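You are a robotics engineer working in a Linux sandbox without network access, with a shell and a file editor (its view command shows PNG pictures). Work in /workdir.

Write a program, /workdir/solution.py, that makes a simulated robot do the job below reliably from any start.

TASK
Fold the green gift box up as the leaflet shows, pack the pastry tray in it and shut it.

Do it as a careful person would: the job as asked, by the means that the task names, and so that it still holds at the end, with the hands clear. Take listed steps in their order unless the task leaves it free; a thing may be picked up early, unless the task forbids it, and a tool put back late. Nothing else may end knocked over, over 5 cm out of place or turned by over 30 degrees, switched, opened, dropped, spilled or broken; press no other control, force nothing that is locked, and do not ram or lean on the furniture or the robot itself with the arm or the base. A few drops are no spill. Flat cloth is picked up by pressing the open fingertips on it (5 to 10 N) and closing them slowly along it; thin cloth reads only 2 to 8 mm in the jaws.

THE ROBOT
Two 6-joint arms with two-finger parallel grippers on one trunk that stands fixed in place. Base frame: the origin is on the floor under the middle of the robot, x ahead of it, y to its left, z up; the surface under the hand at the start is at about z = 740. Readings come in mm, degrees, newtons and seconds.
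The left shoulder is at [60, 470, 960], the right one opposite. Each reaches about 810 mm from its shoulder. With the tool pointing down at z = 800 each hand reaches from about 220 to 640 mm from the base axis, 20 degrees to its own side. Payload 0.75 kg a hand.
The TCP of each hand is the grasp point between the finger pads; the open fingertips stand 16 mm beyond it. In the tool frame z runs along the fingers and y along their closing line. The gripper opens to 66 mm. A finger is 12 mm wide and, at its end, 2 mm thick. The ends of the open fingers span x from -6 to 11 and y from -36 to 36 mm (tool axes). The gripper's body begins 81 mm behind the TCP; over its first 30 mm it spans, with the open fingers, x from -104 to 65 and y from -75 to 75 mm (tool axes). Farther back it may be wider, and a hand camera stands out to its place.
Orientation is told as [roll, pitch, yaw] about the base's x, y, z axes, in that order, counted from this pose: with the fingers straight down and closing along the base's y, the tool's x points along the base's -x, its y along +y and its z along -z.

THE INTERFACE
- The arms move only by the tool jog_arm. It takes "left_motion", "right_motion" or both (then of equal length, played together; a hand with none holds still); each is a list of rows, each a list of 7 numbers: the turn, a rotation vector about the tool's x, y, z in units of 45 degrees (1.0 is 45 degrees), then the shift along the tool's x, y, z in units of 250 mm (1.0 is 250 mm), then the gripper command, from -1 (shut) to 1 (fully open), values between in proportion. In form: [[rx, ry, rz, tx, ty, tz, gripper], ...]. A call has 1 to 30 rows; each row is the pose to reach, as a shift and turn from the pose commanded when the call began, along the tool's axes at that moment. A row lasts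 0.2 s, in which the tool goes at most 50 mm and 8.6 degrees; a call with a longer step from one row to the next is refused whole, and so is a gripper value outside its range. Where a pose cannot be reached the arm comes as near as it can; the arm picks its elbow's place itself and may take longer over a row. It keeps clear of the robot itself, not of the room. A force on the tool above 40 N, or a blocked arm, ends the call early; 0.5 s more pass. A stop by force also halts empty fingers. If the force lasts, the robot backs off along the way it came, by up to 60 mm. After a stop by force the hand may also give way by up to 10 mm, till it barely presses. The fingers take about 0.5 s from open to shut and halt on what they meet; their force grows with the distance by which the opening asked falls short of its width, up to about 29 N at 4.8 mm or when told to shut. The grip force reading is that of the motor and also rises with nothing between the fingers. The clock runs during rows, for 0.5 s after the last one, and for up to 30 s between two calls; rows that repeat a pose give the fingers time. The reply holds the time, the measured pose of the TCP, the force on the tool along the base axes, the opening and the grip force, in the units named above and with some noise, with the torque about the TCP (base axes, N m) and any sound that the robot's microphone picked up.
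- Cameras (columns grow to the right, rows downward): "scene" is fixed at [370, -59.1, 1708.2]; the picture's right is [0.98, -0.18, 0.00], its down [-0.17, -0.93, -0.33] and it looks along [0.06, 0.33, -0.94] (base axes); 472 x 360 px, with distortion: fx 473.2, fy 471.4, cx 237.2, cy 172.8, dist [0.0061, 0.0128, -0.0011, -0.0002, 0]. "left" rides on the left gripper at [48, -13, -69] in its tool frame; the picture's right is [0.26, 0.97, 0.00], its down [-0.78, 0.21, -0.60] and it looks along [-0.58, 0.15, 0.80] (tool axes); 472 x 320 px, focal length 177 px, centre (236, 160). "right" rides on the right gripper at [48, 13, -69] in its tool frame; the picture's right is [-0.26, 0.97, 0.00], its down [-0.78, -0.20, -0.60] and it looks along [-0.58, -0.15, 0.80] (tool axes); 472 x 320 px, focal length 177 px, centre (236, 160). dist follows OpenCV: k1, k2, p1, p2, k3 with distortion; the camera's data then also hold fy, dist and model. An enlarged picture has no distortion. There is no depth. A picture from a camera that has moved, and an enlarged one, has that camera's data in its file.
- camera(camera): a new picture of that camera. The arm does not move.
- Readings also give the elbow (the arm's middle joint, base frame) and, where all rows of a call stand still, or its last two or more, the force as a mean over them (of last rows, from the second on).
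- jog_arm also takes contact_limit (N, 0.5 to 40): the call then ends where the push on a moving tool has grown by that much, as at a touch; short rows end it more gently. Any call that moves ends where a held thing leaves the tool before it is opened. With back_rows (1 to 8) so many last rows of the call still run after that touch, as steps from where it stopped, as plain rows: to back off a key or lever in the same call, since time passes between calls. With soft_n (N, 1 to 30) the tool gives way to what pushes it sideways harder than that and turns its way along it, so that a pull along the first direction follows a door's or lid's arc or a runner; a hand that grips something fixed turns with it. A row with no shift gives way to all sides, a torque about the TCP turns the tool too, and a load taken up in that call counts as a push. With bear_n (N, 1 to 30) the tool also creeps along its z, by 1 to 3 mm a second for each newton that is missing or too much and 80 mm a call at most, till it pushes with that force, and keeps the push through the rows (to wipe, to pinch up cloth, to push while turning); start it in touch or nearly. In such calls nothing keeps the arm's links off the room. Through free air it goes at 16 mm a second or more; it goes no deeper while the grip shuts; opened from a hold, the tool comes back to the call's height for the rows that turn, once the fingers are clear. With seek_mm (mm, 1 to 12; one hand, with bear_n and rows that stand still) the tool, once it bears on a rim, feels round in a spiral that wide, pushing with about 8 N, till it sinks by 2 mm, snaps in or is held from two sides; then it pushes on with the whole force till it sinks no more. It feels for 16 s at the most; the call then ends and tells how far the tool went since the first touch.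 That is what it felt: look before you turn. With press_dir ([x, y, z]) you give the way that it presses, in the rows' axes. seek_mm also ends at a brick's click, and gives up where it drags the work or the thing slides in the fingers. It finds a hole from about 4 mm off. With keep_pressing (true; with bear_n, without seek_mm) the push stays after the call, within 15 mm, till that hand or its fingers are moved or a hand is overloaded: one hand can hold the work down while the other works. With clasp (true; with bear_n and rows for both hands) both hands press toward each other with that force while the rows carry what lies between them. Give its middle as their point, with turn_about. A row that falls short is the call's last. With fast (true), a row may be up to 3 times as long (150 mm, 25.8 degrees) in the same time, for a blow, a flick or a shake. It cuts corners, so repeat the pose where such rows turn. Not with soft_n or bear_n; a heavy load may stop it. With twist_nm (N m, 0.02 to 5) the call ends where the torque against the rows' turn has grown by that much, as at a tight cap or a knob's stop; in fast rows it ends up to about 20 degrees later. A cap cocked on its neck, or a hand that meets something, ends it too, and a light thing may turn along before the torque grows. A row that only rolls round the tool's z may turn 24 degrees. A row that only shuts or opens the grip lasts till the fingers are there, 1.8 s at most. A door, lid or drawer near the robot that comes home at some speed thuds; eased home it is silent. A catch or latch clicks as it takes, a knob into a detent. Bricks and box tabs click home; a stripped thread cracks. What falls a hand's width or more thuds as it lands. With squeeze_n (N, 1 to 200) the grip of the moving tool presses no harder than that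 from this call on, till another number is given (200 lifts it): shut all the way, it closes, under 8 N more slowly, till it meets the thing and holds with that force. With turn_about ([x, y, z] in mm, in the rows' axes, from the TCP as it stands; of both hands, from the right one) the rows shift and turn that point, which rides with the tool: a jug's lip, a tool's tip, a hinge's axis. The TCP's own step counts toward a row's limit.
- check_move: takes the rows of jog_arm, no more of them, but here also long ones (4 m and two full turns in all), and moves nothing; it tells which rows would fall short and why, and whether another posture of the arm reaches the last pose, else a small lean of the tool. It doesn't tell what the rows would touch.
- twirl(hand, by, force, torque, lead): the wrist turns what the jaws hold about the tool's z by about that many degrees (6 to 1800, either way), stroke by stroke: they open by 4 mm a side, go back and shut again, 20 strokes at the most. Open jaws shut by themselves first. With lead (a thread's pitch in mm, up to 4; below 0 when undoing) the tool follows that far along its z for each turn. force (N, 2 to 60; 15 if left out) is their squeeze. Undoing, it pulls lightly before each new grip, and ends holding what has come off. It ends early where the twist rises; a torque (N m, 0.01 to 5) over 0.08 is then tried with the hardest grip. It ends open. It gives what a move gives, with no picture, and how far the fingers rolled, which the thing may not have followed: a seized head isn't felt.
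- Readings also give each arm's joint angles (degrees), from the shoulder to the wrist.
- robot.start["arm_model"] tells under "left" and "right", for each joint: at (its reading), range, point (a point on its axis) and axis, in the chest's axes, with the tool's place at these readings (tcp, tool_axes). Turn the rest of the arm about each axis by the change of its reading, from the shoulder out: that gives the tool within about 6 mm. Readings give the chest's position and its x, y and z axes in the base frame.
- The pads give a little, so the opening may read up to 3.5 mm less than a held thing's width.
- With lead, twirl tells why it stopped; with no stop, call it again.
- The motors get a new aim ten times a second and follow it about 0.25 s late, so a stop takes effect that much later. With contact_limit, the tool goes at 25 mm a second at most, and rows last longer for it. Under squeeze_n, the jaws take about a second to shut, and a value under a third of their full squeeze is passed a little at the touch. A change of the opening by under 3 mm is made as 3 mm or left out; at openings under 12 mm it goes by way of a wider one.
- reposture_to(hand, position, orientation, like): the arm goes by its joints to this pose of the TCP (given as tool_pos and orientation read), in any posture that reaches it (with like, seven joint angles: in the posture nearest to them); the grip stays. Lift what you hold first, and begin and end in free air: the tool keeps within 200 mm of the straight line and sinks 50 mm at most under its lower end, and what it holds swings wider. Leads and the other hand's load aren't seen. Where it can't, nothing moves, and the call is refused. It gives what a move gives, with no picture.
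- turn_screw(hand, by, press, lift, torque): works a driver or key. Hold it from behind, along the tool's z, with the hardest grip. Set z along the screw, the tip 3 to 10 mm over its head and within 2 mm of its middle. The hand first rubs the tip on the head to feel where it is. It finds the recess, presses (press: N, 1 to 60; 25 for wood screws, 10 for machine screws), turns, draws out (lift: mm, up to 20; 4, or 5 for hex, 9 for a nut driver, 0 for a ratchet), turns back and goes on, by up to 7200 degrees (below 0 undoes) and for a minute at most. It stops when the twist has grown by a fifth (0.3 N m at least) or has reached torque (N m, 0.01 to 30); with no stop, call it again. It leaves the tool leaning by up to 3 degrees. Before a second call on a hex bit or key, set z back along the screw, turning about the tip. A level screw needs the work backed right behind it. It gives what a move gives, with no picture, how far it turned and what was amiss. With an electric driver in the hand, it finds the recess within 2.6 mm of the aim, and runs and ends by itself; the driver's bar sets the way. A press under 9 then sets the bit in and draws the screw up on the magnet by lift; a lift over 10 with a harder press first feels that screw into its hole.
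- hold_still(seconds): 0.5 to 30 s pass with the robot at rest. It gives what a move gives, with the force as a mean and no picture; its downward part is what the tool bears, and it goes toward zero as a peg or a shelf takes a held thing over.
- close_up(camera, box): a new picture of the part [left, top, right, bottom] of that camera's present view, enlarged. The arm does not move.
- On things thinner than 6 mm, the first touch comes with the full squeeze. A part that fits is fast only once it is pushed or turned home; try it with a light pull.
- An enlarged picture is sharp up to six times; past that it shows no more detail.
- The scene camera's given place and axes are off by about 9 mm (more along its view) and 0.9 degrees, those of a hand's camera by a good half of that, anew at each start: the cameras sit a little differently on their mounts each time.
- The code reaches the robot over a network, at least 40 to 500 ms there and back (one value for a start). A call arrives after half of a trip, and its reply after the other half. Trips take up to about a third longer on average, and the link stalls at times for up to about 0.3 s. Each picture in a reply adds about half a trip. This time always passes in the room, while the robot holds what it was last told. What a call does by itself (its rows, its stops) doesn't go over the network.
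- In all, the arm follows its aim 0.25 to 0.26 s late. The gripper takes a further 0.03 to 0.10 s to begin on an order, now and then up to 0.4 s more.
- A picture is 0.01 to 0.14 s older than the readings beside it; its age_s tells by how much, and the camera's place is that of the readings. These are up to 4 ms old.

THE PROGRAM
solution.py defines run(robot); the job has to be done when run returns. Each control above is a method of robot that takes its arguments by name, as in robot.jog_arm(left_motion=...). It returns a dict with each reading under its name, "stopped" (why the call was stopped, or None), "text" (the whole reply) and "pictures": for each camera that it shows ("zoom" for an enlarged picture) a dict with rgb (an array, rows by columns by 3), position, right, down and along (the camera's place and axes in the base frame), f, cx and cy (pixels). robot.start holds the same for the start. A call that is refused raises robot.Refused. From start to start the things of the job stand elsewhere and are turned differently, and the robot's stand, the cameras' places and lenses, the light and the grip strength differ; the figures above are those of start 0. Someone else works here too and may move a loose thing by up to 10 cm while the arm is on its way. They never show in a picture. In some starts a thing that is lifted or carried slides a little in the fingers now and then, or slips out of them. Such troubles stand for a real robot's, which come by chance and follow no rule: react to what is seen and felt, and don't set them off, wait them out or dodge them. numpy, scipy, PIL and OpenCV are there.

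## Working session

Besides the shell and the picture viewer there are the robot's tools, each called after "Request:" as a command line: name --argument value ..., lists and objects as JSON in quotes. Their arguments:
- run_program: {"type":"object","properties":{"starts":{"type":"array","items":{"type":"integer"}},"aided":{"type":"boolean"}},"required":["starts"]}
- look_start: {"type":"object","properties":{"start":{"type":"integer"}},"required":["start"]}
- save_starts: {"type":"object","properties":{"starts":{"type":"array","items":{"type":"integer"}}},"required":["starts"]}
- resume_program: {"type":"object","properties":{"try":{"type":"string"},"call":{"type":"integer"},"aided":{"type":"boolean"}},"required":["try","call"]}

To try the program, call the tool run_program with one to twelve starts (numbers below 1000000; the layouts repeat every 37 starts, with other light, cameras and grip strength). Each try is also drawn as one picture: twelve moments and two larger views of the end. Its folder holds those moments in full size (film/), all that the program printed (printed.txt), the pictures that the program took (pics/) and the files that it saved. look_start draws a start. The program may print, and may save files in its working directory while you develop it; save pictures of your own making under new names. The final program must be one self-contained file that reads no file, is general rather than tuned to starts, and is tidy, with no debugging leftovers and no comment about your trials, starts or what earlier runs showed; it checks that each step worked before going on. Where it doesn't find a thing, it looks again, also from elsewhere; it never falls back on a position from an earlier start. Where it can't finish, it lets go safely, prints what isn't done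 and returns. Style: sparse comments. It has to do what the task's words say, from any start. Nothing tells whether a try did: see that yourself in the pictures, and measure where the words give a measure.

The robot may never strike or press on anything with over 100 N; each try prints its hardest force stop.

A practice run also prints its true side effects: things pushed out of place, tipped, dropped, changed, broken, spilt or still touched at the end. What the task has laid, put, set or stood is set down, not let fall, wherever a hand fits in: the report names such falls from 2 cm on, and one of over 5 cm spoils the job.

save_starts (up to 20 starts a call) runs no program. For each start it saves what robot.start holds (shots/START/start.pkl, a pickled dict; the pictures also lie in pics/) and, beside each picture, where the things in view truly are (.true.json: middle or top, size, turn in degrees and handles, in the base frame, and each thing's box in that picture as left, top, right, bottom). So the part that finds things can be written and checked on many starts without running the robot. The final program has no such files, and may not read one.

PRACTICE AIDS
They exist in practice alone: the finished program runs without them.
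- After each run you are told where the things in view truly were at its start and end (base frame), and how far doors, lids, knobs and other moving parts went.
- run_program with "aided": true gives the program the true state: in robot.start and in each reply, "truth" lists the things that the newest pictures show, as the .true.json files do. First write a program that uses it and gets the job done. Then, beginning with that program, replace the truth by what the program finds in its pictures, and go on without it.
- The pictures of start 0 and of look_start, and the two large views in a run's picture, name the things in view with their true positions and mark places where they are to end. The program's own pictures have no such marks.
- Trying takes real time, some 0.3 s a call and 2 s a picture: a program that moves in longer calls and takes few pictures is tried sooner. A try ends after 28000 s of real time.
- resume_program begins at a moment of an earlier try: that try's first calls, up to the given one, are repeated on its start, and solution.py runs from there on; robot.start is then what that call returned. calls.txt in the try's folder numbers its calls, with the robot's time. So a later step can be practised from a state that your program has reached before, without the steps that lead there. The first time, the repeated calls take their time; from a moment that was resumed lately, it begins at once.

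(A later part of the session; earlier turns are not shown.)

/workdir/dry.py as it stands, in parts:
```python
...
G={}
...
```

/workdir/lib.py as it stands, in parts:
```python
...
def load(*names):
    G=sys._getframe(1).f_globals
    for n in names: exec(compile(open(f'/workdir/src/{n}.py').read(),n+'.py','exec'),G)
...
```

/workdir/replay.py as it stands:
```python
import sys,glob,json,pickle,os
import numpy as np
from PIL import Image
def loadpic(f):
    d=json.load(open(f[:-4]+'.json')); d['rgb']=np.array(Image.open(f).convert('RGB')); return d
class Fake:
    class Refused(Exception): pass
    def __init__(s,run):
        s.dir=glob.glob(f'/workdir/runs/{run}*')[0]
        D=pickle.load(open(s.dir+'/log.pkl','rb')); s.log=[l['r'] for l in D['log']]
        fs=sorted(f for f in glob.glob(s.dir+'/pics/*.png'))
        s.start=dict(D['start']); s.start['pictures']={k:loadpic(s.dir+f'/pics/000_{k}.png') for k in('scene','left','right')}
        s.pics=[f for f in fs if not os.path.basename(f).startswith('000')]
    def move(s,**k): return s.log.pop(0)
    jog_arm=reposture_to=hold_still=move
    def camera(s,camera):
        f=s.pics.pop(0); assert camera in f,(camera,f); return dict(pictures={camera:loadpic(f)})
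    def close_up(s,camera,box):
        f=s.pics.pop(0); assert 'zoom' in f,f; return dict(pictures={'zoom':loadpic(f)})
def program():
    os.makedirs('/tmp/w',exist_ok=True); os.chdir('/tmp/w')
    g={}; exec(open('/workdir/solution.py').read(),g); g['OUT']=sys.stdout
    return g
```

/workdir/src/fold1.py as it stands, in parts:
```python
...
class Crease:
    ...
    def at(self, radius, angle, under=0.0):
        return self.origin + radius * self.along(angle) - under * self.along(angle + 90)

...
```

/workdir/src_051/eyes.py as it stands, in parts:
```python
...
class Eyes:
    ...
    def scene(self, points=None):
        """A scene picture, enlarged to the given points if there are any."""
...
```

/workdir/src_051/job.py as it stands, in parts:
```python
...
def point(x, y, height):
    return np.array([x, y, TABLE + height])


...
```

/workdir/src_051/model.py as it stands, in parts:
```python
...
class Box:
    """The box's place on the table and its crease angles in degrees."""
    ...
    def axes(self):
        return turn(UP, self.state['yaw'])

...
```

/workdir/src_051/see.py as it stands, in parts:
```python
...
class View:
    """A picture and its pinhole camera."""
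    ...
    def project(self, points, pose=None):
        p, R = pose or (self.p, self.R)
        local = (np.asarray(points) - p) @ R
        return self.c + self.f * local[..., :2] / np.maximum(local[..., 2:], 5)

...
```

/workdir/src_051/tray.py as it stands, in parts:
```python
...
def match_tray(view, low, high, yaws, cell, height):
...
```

View /workdir/v/a.png

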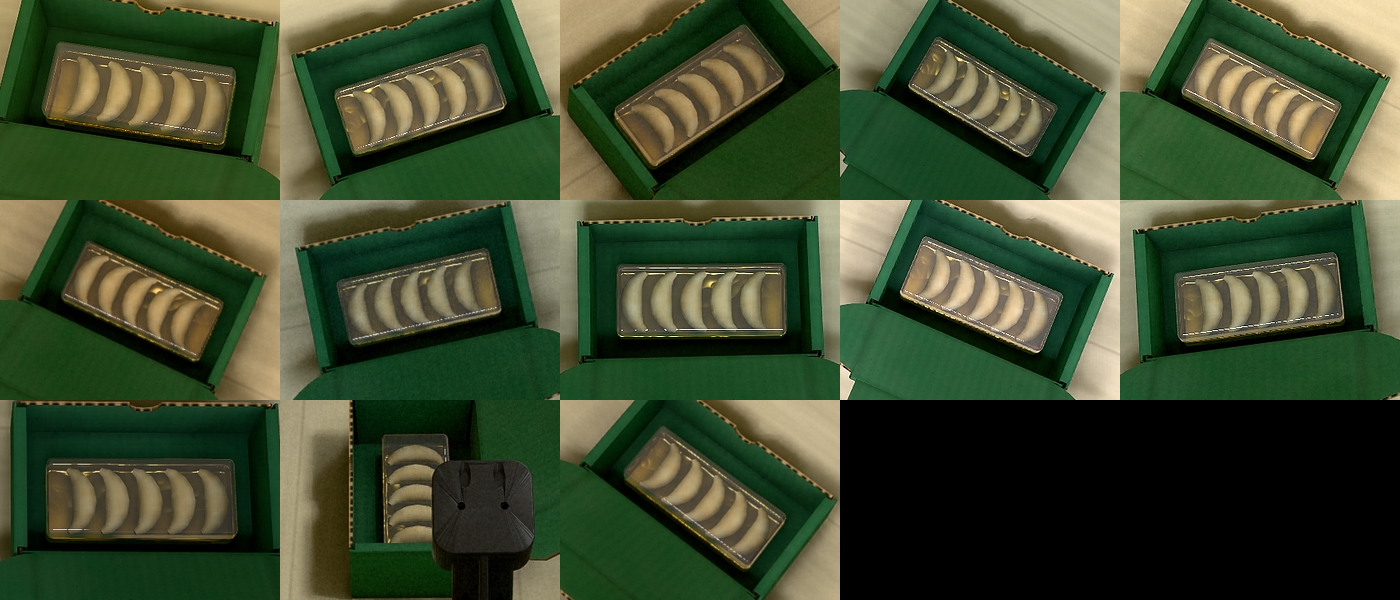

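```bash
cd /workdir && cat > t15.py <<'E'
from t8 import *
from PIL import Image
G['out']=lambda *a:None
for r in sorted(glob.glob('runs/05[012]*')):
    V=pickle.load(open(r+'/views.pkl','rb'))
    D=[d for d in V if d['names']==['lid'] and d['spread']==8 and 'pastry tray' in d['truth'] and d['truth']['pastry tray']['centre'][2]>800]
    if not D: continue
    d=D[0]; v=View(d['views'][0]); box=Box(0,0,0); box.state.update(d['state'])
    m=box.at(3,0,d['truth']['pastry tray']['centre'][2]-740); yaws=box.state['yaw']+np.r_[np.arange(84,97,2),np.arange(264,277,2)]
    s=r[5:]
    for off in -23,0,23:
        c=(m+off*box.axes()[:,1])[:2]
        sc,p=match_tray(v,c-[10,8],c+[10,8],yaws,1.5,m[2]); s+='  %.2f(%d,%d)'%(sc,*((point(*p[:2],0)-box.at(0,0,0))@box.axes())[:2])
    print(s)
print([(i,np.round(pickle.load(open(f'shots/{i}/start.pkl','rb'))['pictures']['scene']['position']).astype(int).tolist()) for i in range(37)])
E
python3 t15.py; ls runs/052_start71/pics | grep scene | tail -3
```

```text
050_start14  0.50(1,-25)  0.59(1,-2)  0.47(-1,20)
050_start23  0.48(4,-23)  0.56(4,0)  0.45(4,22)
050_start9  0.48(0,-25)  0.57(0,0)  0.47(0,22)
051_start16  0.49(3,-24)  0.57(2,0)  0.44(0,23)
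051_start20  0.42(3,-25)  0.52(5,-1)  0.41(3,21)
051_start22  0.47(2,-26)  0.56(2,-2)  0.46(2,20)
051_start24  0.46(2,-25)  0.55(2,-1)  0.44(2,21)
052_start42  0.43(3,-24)  0.56(3,-1)  0.46(2,22)
052_start46  0.51(0,-23)  0.60(0,0)  0.50(0,22)
052_start65  0.48(1,-25)  0.60(1,-2)  0.51(1,21)
052_start69  0.48(4,-25)  0.55(2,-2)  0.41(2,21)
052_start71  0.58(4,-19)  0.63(4,3)  0.51(2,26)
052_start73  0.54(0,-25)  0.62(0,0)  0.51(-2,22)
[(0, [370, -59, 1708]), (1, [40, 77, 2036]), (2, [192, 135, 1716]), (3, [122, -4, 1758]), (4, [119, -161, 1912]), (5, [198, 4, 1731]), (6, [66, -65, 1687]), (7, [251, 44, 1704]), (8, [101, 99, 1671]), (9, [128, 329, 1744]), (10, [130, 26, 1675]), (11, [196, 418, 1711]), (12, [194, -348, 1912]), (13, [150, 5, 1712]), (14, [-18, -156, 1681]), (15, [160, -107, 1739]), (16, [187, 43, 1739]), (17, [166, -274, 1731]), (18, [-62, -78, 2193]), (19, [193, 764, 1412]), (20, [140, -23, 1691]), (21, [85, -244, 2023]), (22, [157, -103, 1937]), (23, [181, 127, 1646]), (24, [144, -39, 1828]), (25, [155, -246, 2041]), (26, [82, -18, 1683]), (27, [312, 17, 1695]), (28, [186, 30, 1701]), (29, [306, -64, 1724]), (30, [206, 746, 1442]), (31, [109, -3, 1745]), (32, [70, 109, 1726]), (33, [195, 431, 1665]), (34, [192, 121, 1687]), (35, [307, -703, 1417]), (36, [136, 40, 1710])]
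731_scene.png
739_scene.json
739_scene.png
```

```bash
cd /workdir && python3 -c "
from PIL import Image
import glob,json
L=sorted(glob.glob('runs/052_start71/pics/*scene.png')); print(len(L), json.load(open(L[1][:-4]+'.json'))['position'])
fs=[L[1],L[6],L[12]]+['shots/%d/pics/000_scene.png'%i for i in (19,30,35)]
W=Image.new('RGB',(472*3,720))
for k,f in enumerate(fs): W.paste(Image.open(f).convert('RGB'),((k%3)*472,(k//3)*360))
W.save('v/a.png')"
```

```text
53 [420.0, 732.5, 1544.0]
```

View /workdir/v/a.png

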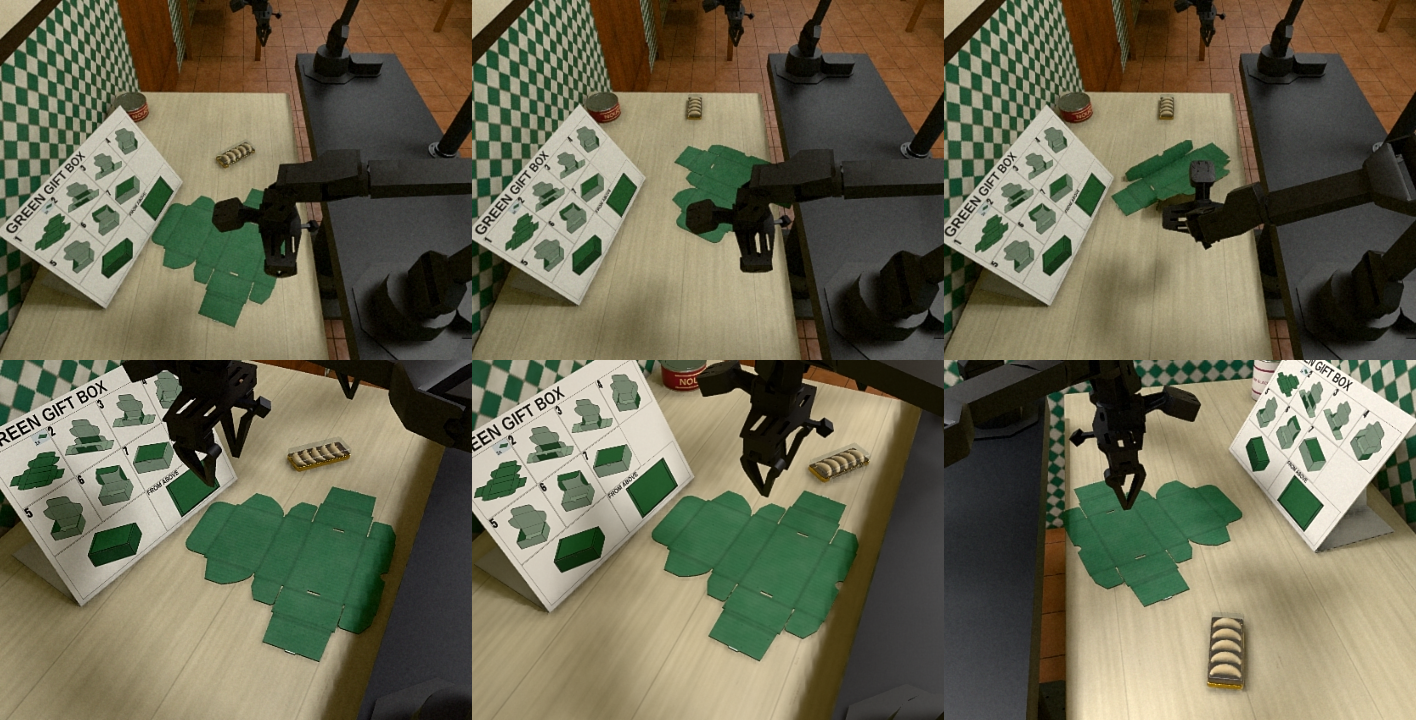

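```bash
cd /workdir && python3 - <<'E'
import pickle,numpy as np
S=[(i,pickle.load(open(f'shots/{i}/start.pkl','rb'))) for i in (0,9,11,12,17,19,30,33,35)]
for i,s in S: print(i,np.round(s['pictures']['scene']['position']),s['left_tool_pos'],s['left_orientation'],s['left_joint angles'][0],'|',s['right_tool_pos'],s['right_orientation'],s['right_joint angles'][0])
import glob
for r in sorted(glob.glob('runs/05[012]*')):
    D=pickle.load(open(r+'/log.pkl','rb')); s=D['start']; print(r[5:],np.round(D['scene']['position']),s['left_tool_pos'],s['right_tool_pos'])
E
```

```text
0 [ 370.  -59. 1708.] [346.0, 396.0, 1049.1] [0.3, 1.1, -0.1] 14.6 | [350.9, -9.5, 985.3] [-1.1, 0.8, 0.5] 57.7
9 [ 128.  329. 1744.] [367.7, 358.2, 1042.3] [0.4, 1.0, 0.0] 20.0 | [286.4, 10.8, 978.9] [-1.2, 0.7, 0.4] 64.8
11 [ 196.  418. 1711.] [426.5, 315.5, 1014.8] [0.4, 1.0, -0.1] 22.8 | [344.9, -70.1, 987.2] [-1.0, 0.8, 0.4] 54.5
12 [ 194. -348. 1912.] [321.9, 147.2, 1017.3] [0.9, 0.8, -0.2] 50.9 | [419.5, -761.3, 992.2] [0.8, 1.1, -0.3] -39.0
17 [ 166. -274. 1731.] [337.5, 102.6, 993.5] [1.1, 0.8, -0.2] 52.9 | [428.6, -298.2, 1043.6] [-0.6, 1.1, 0.1] 25.0
19 [ 193.  764. 1412.] [432.8, 303.4, 1026.2] [0.5, 1.1, -0.2] 24.1 | [348.5, -43.5, 993.5] [-1.1, 0.8, 0.4] 55.9
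30 [ 206.  746. 1442.] [348.1, 231.2, 1003.5] [0.7, 0.9, -0.1] 39.6 | [287.3, -21.9, 1044.3] [-1.2, 0.6, 0.5] 63.1
33 [ 195.  431. 1665.] [391.3, 442.1, 979.0] [0.2, 1.0, 0.0] 4.9 | [287.1, -7.7, 1046.8] [-1.2, 0.7, 0.5] 63.8
35 [ 307. -703. 1417.] [331.4, 122.8, 1004.1] [1.1, 0.8, -0.2] 52.0 | [334.0, -113.2, 994.9] [-1.0, 0.8, 0.3] 52.5
050_start14 [ -18. -156. 1681.] [280.5, 70.2, 1064.4] [390.1, -345.4, 984.3]
050_start23 [ 181.  127. 1646.] [411.5, 268.6, 974.7] [277.8, -77.4, 1033.8]
050_start24 [ 144.  -39. 1828.] [441.9, 380.5, 979.2] [498.3, -470.2, 970.7]
050_start9 [ 128.  329. 1744.] [367.7, 358.2, 1042.3] [286.4, 10.8, 978.9]
051_start16 [ 187.   43. 1739.] [363.2, 395.2, 990.3] [286.0, 19.6, 991.9]
051_start20 [ 140.  -23. 1691.] [345.1, 235.4, 1035.7] [278.3, -75.4, 1063.9]
051_start22 [ 157. -103. 1937.] [370.6, 192.8, 1004.2] [342.9, -696.6, 1032.2]
051_start24 [ 144.  -39. 1828.] [441.9, 380.5, 979.2] [498.3, -470.2, 970.7]
051_start46 [ 104.   83. 1893.] [355.9, 460.3, 1068.1] [403.2, -579.5, 933.7]
052_start42 [ 186.   17. 1728.] [340.0, 94.7, 979.2] [368.7, -194.4, 983.3]
052_start46 [ 104.   83. 1893.] [355.9, 460.3, 1068.1] [403.2, -579.5, 933.7]
052_start65 [  43. -112. 1842.] [457.2, 325.0, 1009.6] [383.7, -634.2, 1043.1]
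052_start69 [  80.  134. 1730.] [330.0, 317.8, 1030.4] [342.3, -80.1, 983.1]
052_start71 [ 420.  732. 1544.] [357.9, 468.8, 1039.1] [403.2, -579.3, 936.8]
052_start73 [  90. -135. 1683.] [366.1, 201.3, 995.5] [390.6, -145.7, 965.7]
```

```bash
cd /workdir && cat > t16.py <<'E'
from dry import *
from PIL import Image
from replay import loadpic
T=[]
for f in ['shots/35/pics/000_scene.png','runs/052_start71/pics/000_scene.png','shots/0/pics/000_scene.png','shots/18/pics/000_scene.png']:
    v=View(loadpic(f)); im=cv2.resize(v.rgb.astype(np.uint8),None,fx=1.6,fy=1.6)
    for y in range(-800,801,100):
        for x in (150,450,750):
            p=v.project([x,y,740.])*1.6; cv2.circle(im,tuple(p.astype(int)),2,(255,0,0),-1); cv2.putText(im,str(y//100),tuple(p.astype(int)+3),0,0.4,(255,255,0),1)
    T.append(im)
Image.fromarray(np.vstack([np.hstack(T[:2]),np.hstack(T[2:])])).save('v/a.png')
print([(i,pickle.load(open(f'shots/{i}/start.pkl','rb'))['left_tool_pos'][1]) for i in range(37)])
E
python3 t16.py
```

```text
[(0, 396.0), (1, 277.6), (2, 389.2), (3, 98.1), (4, 317.4), (5, 130.3), (6, 144.6), (7, 420.3), (8, 332.9), (9, 358.2), (10, 300.9), (11, 315.5), (12, 147.2), (13, 185.9), (14, 70.2), (15, 127.8), (16, 395.2), (17, 102.6), (18, 474.5), (19, 303.4), (20, 235.4), (21, 91.3), (22, 192.8), (23, 268.6), (24, 380.5), (25, 225.5), (26, 124.3), (27, 290.1), (28, 314.6), (29, 250.6), (30, 231.2), (31, 315.9), (32, 314.6), (33, 442.1), (34, 464.7), (35, 122.8), (36, 203.8)]
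```

View /workdir/v/a.png

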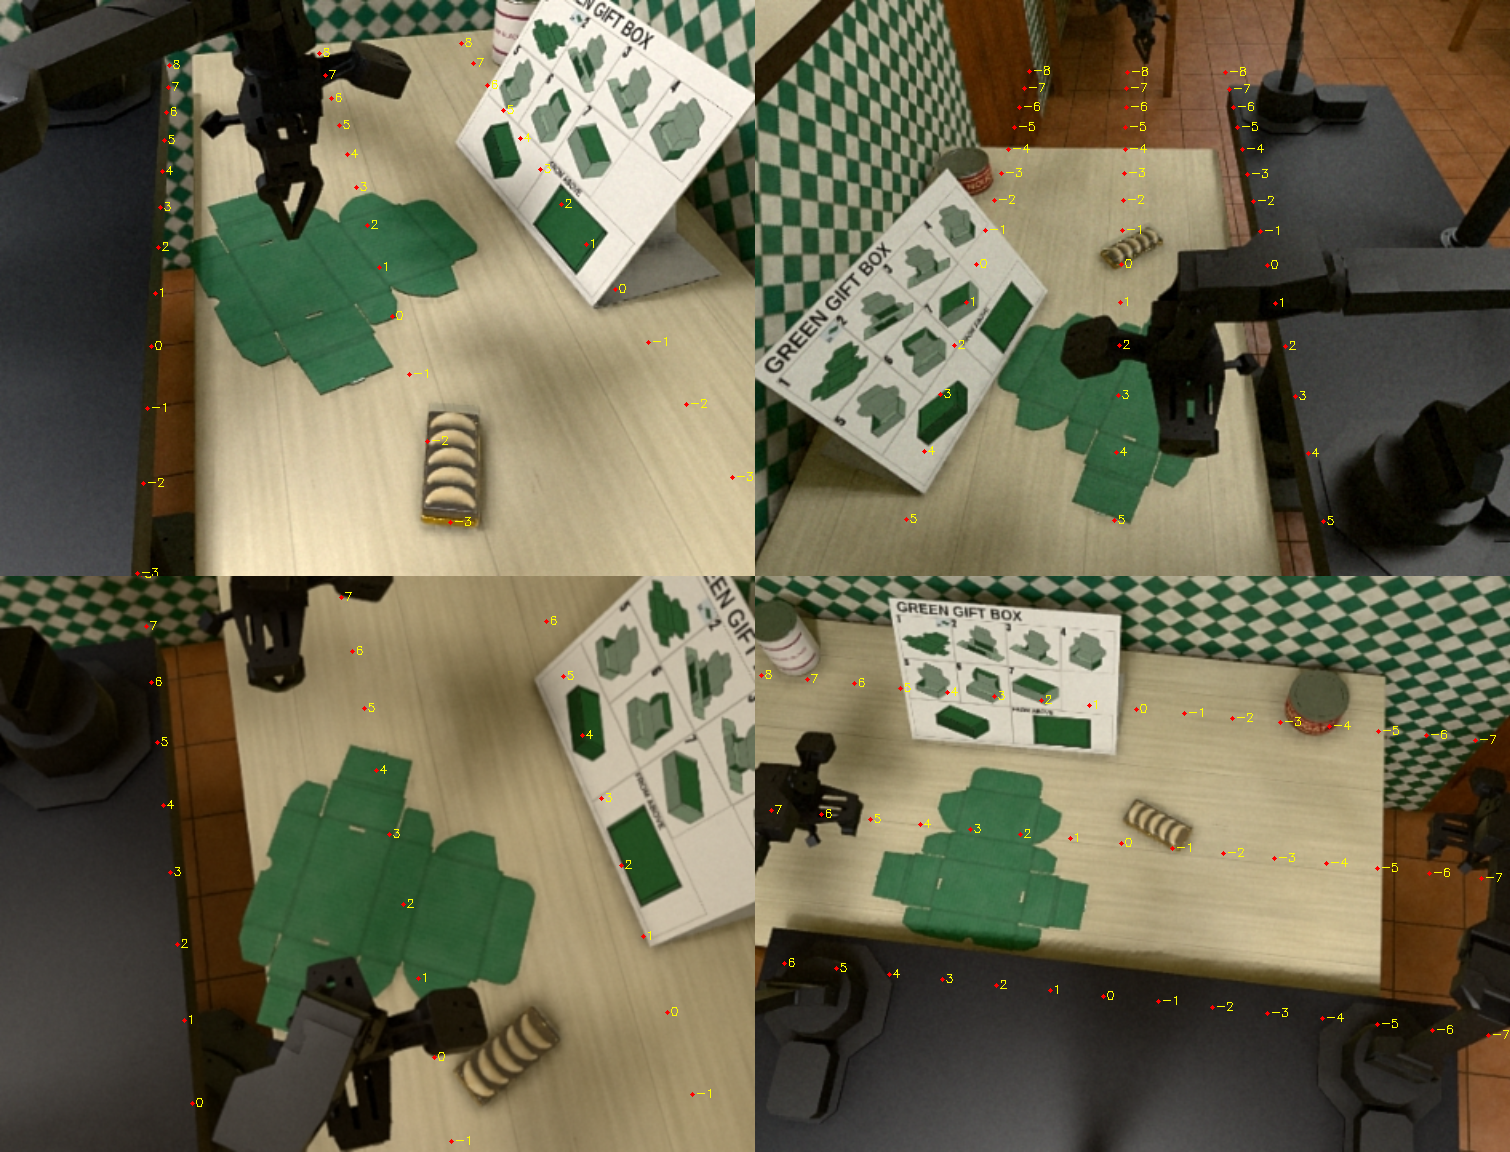

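```bash
cd /workdir && wc -l src/*.py && cat mk.sh && cat src/job.py
```

```text
   207 src/arm.py
   127 src/arm_old.py
    74 src/dbg.py
     2 src/e.py
    21 src/e2.py
    28 src/e3.py
    35 src/e4.py
   127 src/eyes.py
    39 src/fing.py
   177 src/fold1.py
   151 src/fold2.py
   137 src/fold3.py
    23 src/fold9.py
   297 src/job.py
    79 src/kin.py
    97 src/model.py
   143 src/see.py
     1 src/state.py
    53 src/tray.py
  1818 total
#!/bin/bash
cd /workdir; for f in kin model see fing arm eyes tray job $(ls src | grep -o '^fold[a-z0-9]*') dbg "$@"; do cat src/$f.py; echo; echo; done > solution.py; python3 -m py_compile solution.py
FREE = np.zeros(3)
X, Y = np.eye(3)[:2]
NEAREST = 272
TRAY_STAND = np.array([480.0, -330.0, 90.0])


def point(x, y, height):
    return np.array([x, y, TABLE + height])


def overhang(R, way=UP):
    """How far the corners of the shut fingertips stand out from their middle along a direction."""
    return 5.1 * abs(R[:, 0] @ way) + 2 * abs(R[:, 1] @ way)


class Table:
    """Finding the box, keeping track of it and moving it about."""

    def __init__(self, robot):
        self.robot, self.rig = robot, Rig(robot)
        self.left, self.right = self.rig.left, self.rig.right
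        self.eyes = Eyes(self.rig)
        self.box, self.tray, self.loose, self.clicked, self.retries = Box(350, 100, 0), None, [], [], 0

    def rest_pose(self, arm):
        return point(330, 430 * arm.side, 230), DOWN

    def withdraw(self, *arms, height=130):
        self.rig.travel({arm: (*self.rest_pose(arm), OPEN) for arm in arms}, height)
        for arm in arms:
            if arm.adrift:
                self.rig.place(arm, *self.rest_pose(arm))

    def let_go(self):
        """Open the hands, draw them back along the fingers and take them to their rests."""
        self.rig.carrying = False
        for arm in self.right, self.left:
            with suppress(Failed, self.robot.Refused):
                tip, R = arm.pose()
                self.rig.move({arm: [(tip, R, OPEN if arm.width > 1.5 else None, FREE)]}, rest=2, squeeze_n=200)
                if tip[2] < TABLE + 200:
                    self.rig.move({arm: [(tip + 80 * unit(UP - 3 * R[:, 2]),)]}, speed=70)
        for arm in self.right, self.left:
            try:
                self.withdraw(arm, height=200)
            except (Failed, self.robot.Refused):
                self.rig.place(arm, *self.rest_pose(arm))

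    def face_box(self, x, y, height, roll):
        """Point both open hands at the box from this place of the wrists."""
        goals = {}
        for arm, share, lift in product((self.left, self.right), (1, 0.75, 0.5, 0), (0, 50)):
            wrist = point(x, y * arm.side, height + lift)
            back = unit(wrist - self.box.at(30, 0, 0) - 90 * arm.side * Y)
            tip, R = wrist - 216 * back, hand_axes(back, turn(UP, -share * roll * arm.side) @ Y)
            if arm not in goals and all(arm.posture(np.r_[tip[:2], z], R) is not None for z in (tip[2], max(tip[2], TABLE + 100))):
                goals[arm] = tip, R, OPEN
        if goals:
            self.rig.travel(goals, rest=2)

    def locate(self):
        """Find the box anew with the scene camera."""
        turns = np.arange(-180, 180, 5) if self.box.state['lid'] < 30 else np.arange(-60, 60, 5)
        place = find_box(self.eyes.scene(), self.box, self.box.state['yaw'] + turns)
        if place is None:
            raise Failed('the box is not in sight')
        self.box.put([*place[:2], (place[2] + 90) % 360 - 90])
        self.box.fit([self.eyes.scene(self.box.corners())], drift=20)
        say(self, 'located')

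    def look(self, arms, names=(), spread=8, scans=()):
        """Refit the box's place and these angles to new pictures."""
        views = [self.eyes.hand(arm) for arm in arms] + [self.eyes.scene(self.box.corners())]
        keep_views(self, views, names, spread, scans)
        if scans:
            self.box.fit(views)
        for _ in range(2 if scans else 1):
            for group in scans:
                self.box.scan(views, group)
            count = self.box.fit(views, names, spread)
        if agreement(views, self.box.frames()) < 0.7:
            count = self.box.fit(views, sum(self.loose, []), 4)
        say(self, 'look %d %.2f' % (count, agreement(views, self.box.frames())))
        if count < 50 or agreement(views, self.box.frames()) < 0.55:
            raise Failed('the box is not as it was expected')

    def inspect(self):
        """Find the box and the angles of the creases that have been worked on, from above and from both sides."""
        self.locate()
        if self.loose:
            self.face_box(360, 430, 340, 90)
            groups = [names for names in self.loose if not ('ear' in names[0] and self.box.hidden(names[0]))]
            self.look([self.left, self.right], sum(groups, []), 5, groups)

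    def loosen(self, *groups):
        self.loose += [names for names in groups if names not in self.loose]

    def approach(self, goals, height):
        """Bring the hands over their goals, see that the box is still there, and go down."""
        self.rig.travel({arm: (np.r_[tip[:2], max(tip[2], TABLE + height)], R, grip) for arm, (tip, R, grip) in goals.items()}, height, 1)
        before = self.box.at(0, 0, 0)
        self.look(goals)
        self.rig.move({arm: [(goal[0] + self.box.at(0, 0, 0) - before,)] for arm, goal in goals.items()})

    def survey(self, stations):
        """Calibrate on the flat blank, looking at it from these stations."""
        for station in stations:
            self.face_box(*station)
            self.eyes.survey(self.box, [self.left, self.right])
            say(self, 'survey')
            out('     n', len(self.eyes.sightings), len(self.eyes.fingers), 'misfit', np.abs(self.eyes.misfit).max())

    def look_round(self):
        for arm in self.left, self.right:
            self.rig.place(arm, *self.rest_pose(arm))
        self.locate()
        self.survey([(400, 250, 340, 0), (270, 290, 270, 75)])
        xs = self.box.corners()[:, 0]
        self.middle = np.clip((xs.min() + xs.max()) / 2 - 30, 345, 372)
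        self.far = max(xs.max() - 4, self.middle + 208)

    def near(self, goal, gap, angle):
        off = self.box.place() - goal
        return np.hypot(*off[:2]) < gap and abs(off[2]) < angle

    def pressing(self, arm, spots, path):
        """Goals that press and drag the first of these spots which the arm can reach all along the blank's path."""
        leans = [hand_axes(leaning((80 + lean) * arm.side, lean), Y) for lean in (10, 17, 24, 31, 38)]
        for spot in spots:
            tips, goals = [point(x, y, CARD) + turn(UP, yaw) @ [*spot, 0] for x, y, yaw in path], []
            for tip, way in zip(tips, np.gradient(tips, axis=0)):
                R = next((R for R in leans if all(arm.posture(tip + height * UP, R) is not None for height in (0, 60))), None)
                if R is None or tip[0] < NEAREST:
                    break
                goals.append((tip + overhang(R) * UP, R, 0, 4 * way / (np.linalg.norm(way) + 2) - 9 * UP))
            else:
                return goals
        return None

    def slide(self, goal, spots):
        """Press a fingertip of each given hand on the blank and slide it, clear of the far limit."""
        start = self.box.place()
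        corners = (self.box.corners() - self.box.at(0, 0, 0)) @ self.box.axes()
        depth = lambda yaw: (corners @ turn(UP, yaw)[0]).max()
        path = np.linspace(start, goal, 6 + int(abs(goal[2] - start[2]) / 5))
        path[1:, 0] = [min(x, self.far - depth(yaw)) for x, _, yaw in path[1:]]
        paths = {arm: self.pressing(arm, choices, path) for arm, choices in spots.items()}
        if None in paths.values():
            return False
        self.approach({arm: (path[0][0] + 15 * UP, path[0][1], 0) for arm, path in paths.items()}, 60)
        self.rig.move({arm: [path[0][:2], path[0]] for arm, path in paths.items()}, speed=40)
        self.rig.move({arm: [(*path[1], 1.2), *path[2:]] for arm, path in paths.items()}, speed=70, rest=1)
        say(self, 'slid', *paths)
        self.rig.move({arm: [(None, None, None, FREE), (path[-1][0] + 50 * UP,)] for arm, path in paths.items()})
        self.withdraw(*paths)
        return True

    def slide_blank(self, goal):
        x, y, yaw = self.box.place()
        pair = {self.left: [(150, 100), (170, 40), (78, 108), (0, 120), (100, 0)],
                self.right: [(0, -170), (0, -120), (-78, -108), (-75, 0), (78, -108)]}
        strokes = np.clip(goal[2] + 3 - yaw, [-125, -70, -35], [125, 70, 35])
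        if abs(y) > 70 or not any(self.slide([*goal[:2], yaw + stroke], pair) for stroke in strokes):
            self.slide([*goal[:2], yaw], {self.left if y > -40 else self.right: [(u, 0) for u in (30, 80, 140, -70)]})

    def slide_box(self, goal):
        """Take the box by its front wall and slide it as far toward the goal as a hand reaches."""
        places, options = np.linspace(self.box.place(), goal, 10), []
        for lean, (arm, across), sign in product((0, 0.35, 0.7), ((self.right, 45), (self.left, -45)), (1, -1)):
            path = []
            for x, y, yaw in places:
                u, v, _ = turn(UP, yaw).T
                tip, R = point(x, y, 36) - 53 * u + across * v, hand_axes(UP + lean * np.sign(across) * v, sign * u)
                postures = [arm.posture(tip + height * UP, R) for height in (0, 65)]
                if any(q is None or abs(q[5]) > 2.6 for q in postures):
                    break
                path.append((tip, R))
            options.append((arm, path))
        arm, path = max(options, key=lambda option: len(option[1]))
        if len(path) < 3:
            raise Failed('the box is out of reach')
        self.approach({arm: (path[0][0] + 35 * UP, path[0][1], 32)}, 100)
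        self.rig.move({arm: [path[0], (None, None, 0)]}, speed=80, rest=2)
        self.rig.move({arm: path[1:]}, speed=80, spin=30, rest=1)
        say(self, 'turned', arm)
        self.rig.move({arm: [(None, None, 32), (None, None, None, None, 0.3), (path[-1][0] + 60 * UP,)]})
        self.box.put(places[len(path) - 1])
        self.withdraw(arm)

    def bring_box(self, goal):
        for attempt in range(10):
            slack = 0.6 if self.retries and not attempt else 1 if attempt < 4 else 1.4
            if self.near(goal, 20 * slack, 7 * slack):
                return
            (self.slide_box if self.box.state['front'] > 60 else self.slide_blank)(goal)
            self.locate()
        raise Failed('the box could not be brought between the hands')

    def lay_out(self):
        """Slide the blank between the arms, its front to the right one, and calibrate there."""
        self.locate()
        self.bring_box([self.middle, 0, 90])
        self.survey([(330, 200, 300, 90), (420, 230, 270, 10), (290, 260, 230, 120)])


class Carrying(Table):
    """Finding the tray and carrying it with the right hand."""

    def tray_grip(self, place):
        """The most upright tool axes with which the hand can take the tray there, clear of the robot's body."""
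        arm, tip = self.right, point(*place[:2], 9)
        toward = np.degrees(np.arctan2(*(arm.shoulder - tip)[1::-1]))
        for lean in range(0, 41, 4):
            options = []
            for sign in 1, -1:
                R = hand_axes(leaning(toward, lean) + np.interp(tip[0], [210, 295], [0.45, 0]) * X, sign * turn(UP, place[2]) @ Y)
                postures = [arm.posture(tip + 20 * R[:, 0] * (h > 0) + h * UP, R) for h in (0, 110)]
                if all(q is not None for q in postures):
                    options.append((abs(postures[0][5]) + 9 * (tip[0] + 104 * -R[0, 0] < 200), R))
            if options:
                return min(options, key=lambda option: option[0])[1]
        raise Failed('the tray is out of reach')

    def search_tray(self):
        bounds = [180, -520], [700, 250]
        self.tray = find_tray(self.eyes.scene(), *bounds)
        for x, y in (400, -330), (480, -200), (330, -200):
            if self.tray is None:
                self.rig.travel({self.right: (point(x, y, 200), DOWN, OPEN)}, 200, 2)
                self.tray = find_tray(self.eyes.hand(self.right), *bounds)
        if self.tray is None:
            raise Failed('the tray is not in sight')

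    def see_tray(self):
        """Bring the open hand over the tray and find it with that hand's camera."""
        arm = self.right
        for _ in range(5):
            R = self.tray_grip(self.tray)
            self.rig.travel({arm: (point(*self.tray[:2], 119) + 20 * R[:, 0], R, OPEN)}, rest=2)
            place = find_tray(self.eyes.hand(arm), self.tray[:2] - 110, self.tray[:2] + 110)
            if place is None:
                self.withdraw(arm)
                self.search_tray()
                continue
            before, self.tray = self.tray, place
            if same_tray(before, place, 20):
                return
        raise Failed('the tray could not be seen closely')

    def pick_tray(self):
        """Lift the tray a little, and tell how high over its foot the fingertips hold it."""
        arm = self.right
        self.see_tray()
        R = self.tray_grip(self.tray)
        tip = point(*self.tray[:2], max(15, 8 + 27 * abs(R[2, 1])))
        self.rig.move({arm: [(tip - 55 * R[:, 2], R), (tip - 26 * R[:, 2],)]}, rest=1)
        place = find_tray(self.eyes.hand(arm), tip[:2] - 20, tip[:2] + 20)
        if place is None or not same_tray(self.tray, place, 7):
            raise Failed('the tray is no longer under the hand')
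        self.rig.move({arm: [(tip,)]}, speed=60, rest=1)
        say(self, 'at tray', arm)
        if arm.pose()[0][2] > tip[2] + 7:
            raise Failed('the fingers did not get round the tray')
        arm.grip = 0
        self.rig.move({arm: [(tip,)]}, rest=5, squeeze_n=6)
        say(self, 'gripped', arm)
        if not 47 < arm.width < 60:
            raise Failed('the tray is not between the fingers')
        height, self.rig.carrying = arm.pose()[0][2] - TABLE, True
        self.rig.move({arm: [(tip + 18 * UP,)]}, speed=50)
        return height

    def put_tray(self, tip, opening):
        arm = self.right
        self.rig.move({arm: [(tip - 2 * UP,)]}, speed=40, rest=2)
        say(self, 'set down', arm)
        self.rig.carrying = False
        self.rig.move({arm: [(None, None, opening)]}, rest=2, squeeze_n=200)
        self.rig.move({arm: [(tip + 70 * UP,)]}, speed=80)

    def clear_tray(self):
        """Stand the tray beside the room that the folding needs."""
        arm = self.right
        self.withdraw(self.left, arm)
        self.search_tray()
        if self.tray[0] > 450 and self.tray[1] < -310:
            return
        tip = point(*TRAY_STAND[:2], self.pick_tray())
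        spin = (TRAY_STAND[2] - self.tray[2] + 90) % 180 - 90
        tracks = []
        for angle in spin, spin - np.copysign(180, spin):
            goals = [(arm.aim()[0] * (1 - k) + k * (tip + 18 * UP), turn(UP, k * angle) @ arm.aim()[1]) for k in (0.5, 1)]
            tracks.append(arm.track(goals, 120, 35))
        self.rig.play({arm: max(tracks, key=arm.leeway)})
        self.put_tray(tip, OPEN)
        self.tray = TRAY_STAND.copy()
        self.withdraw(arm)
```

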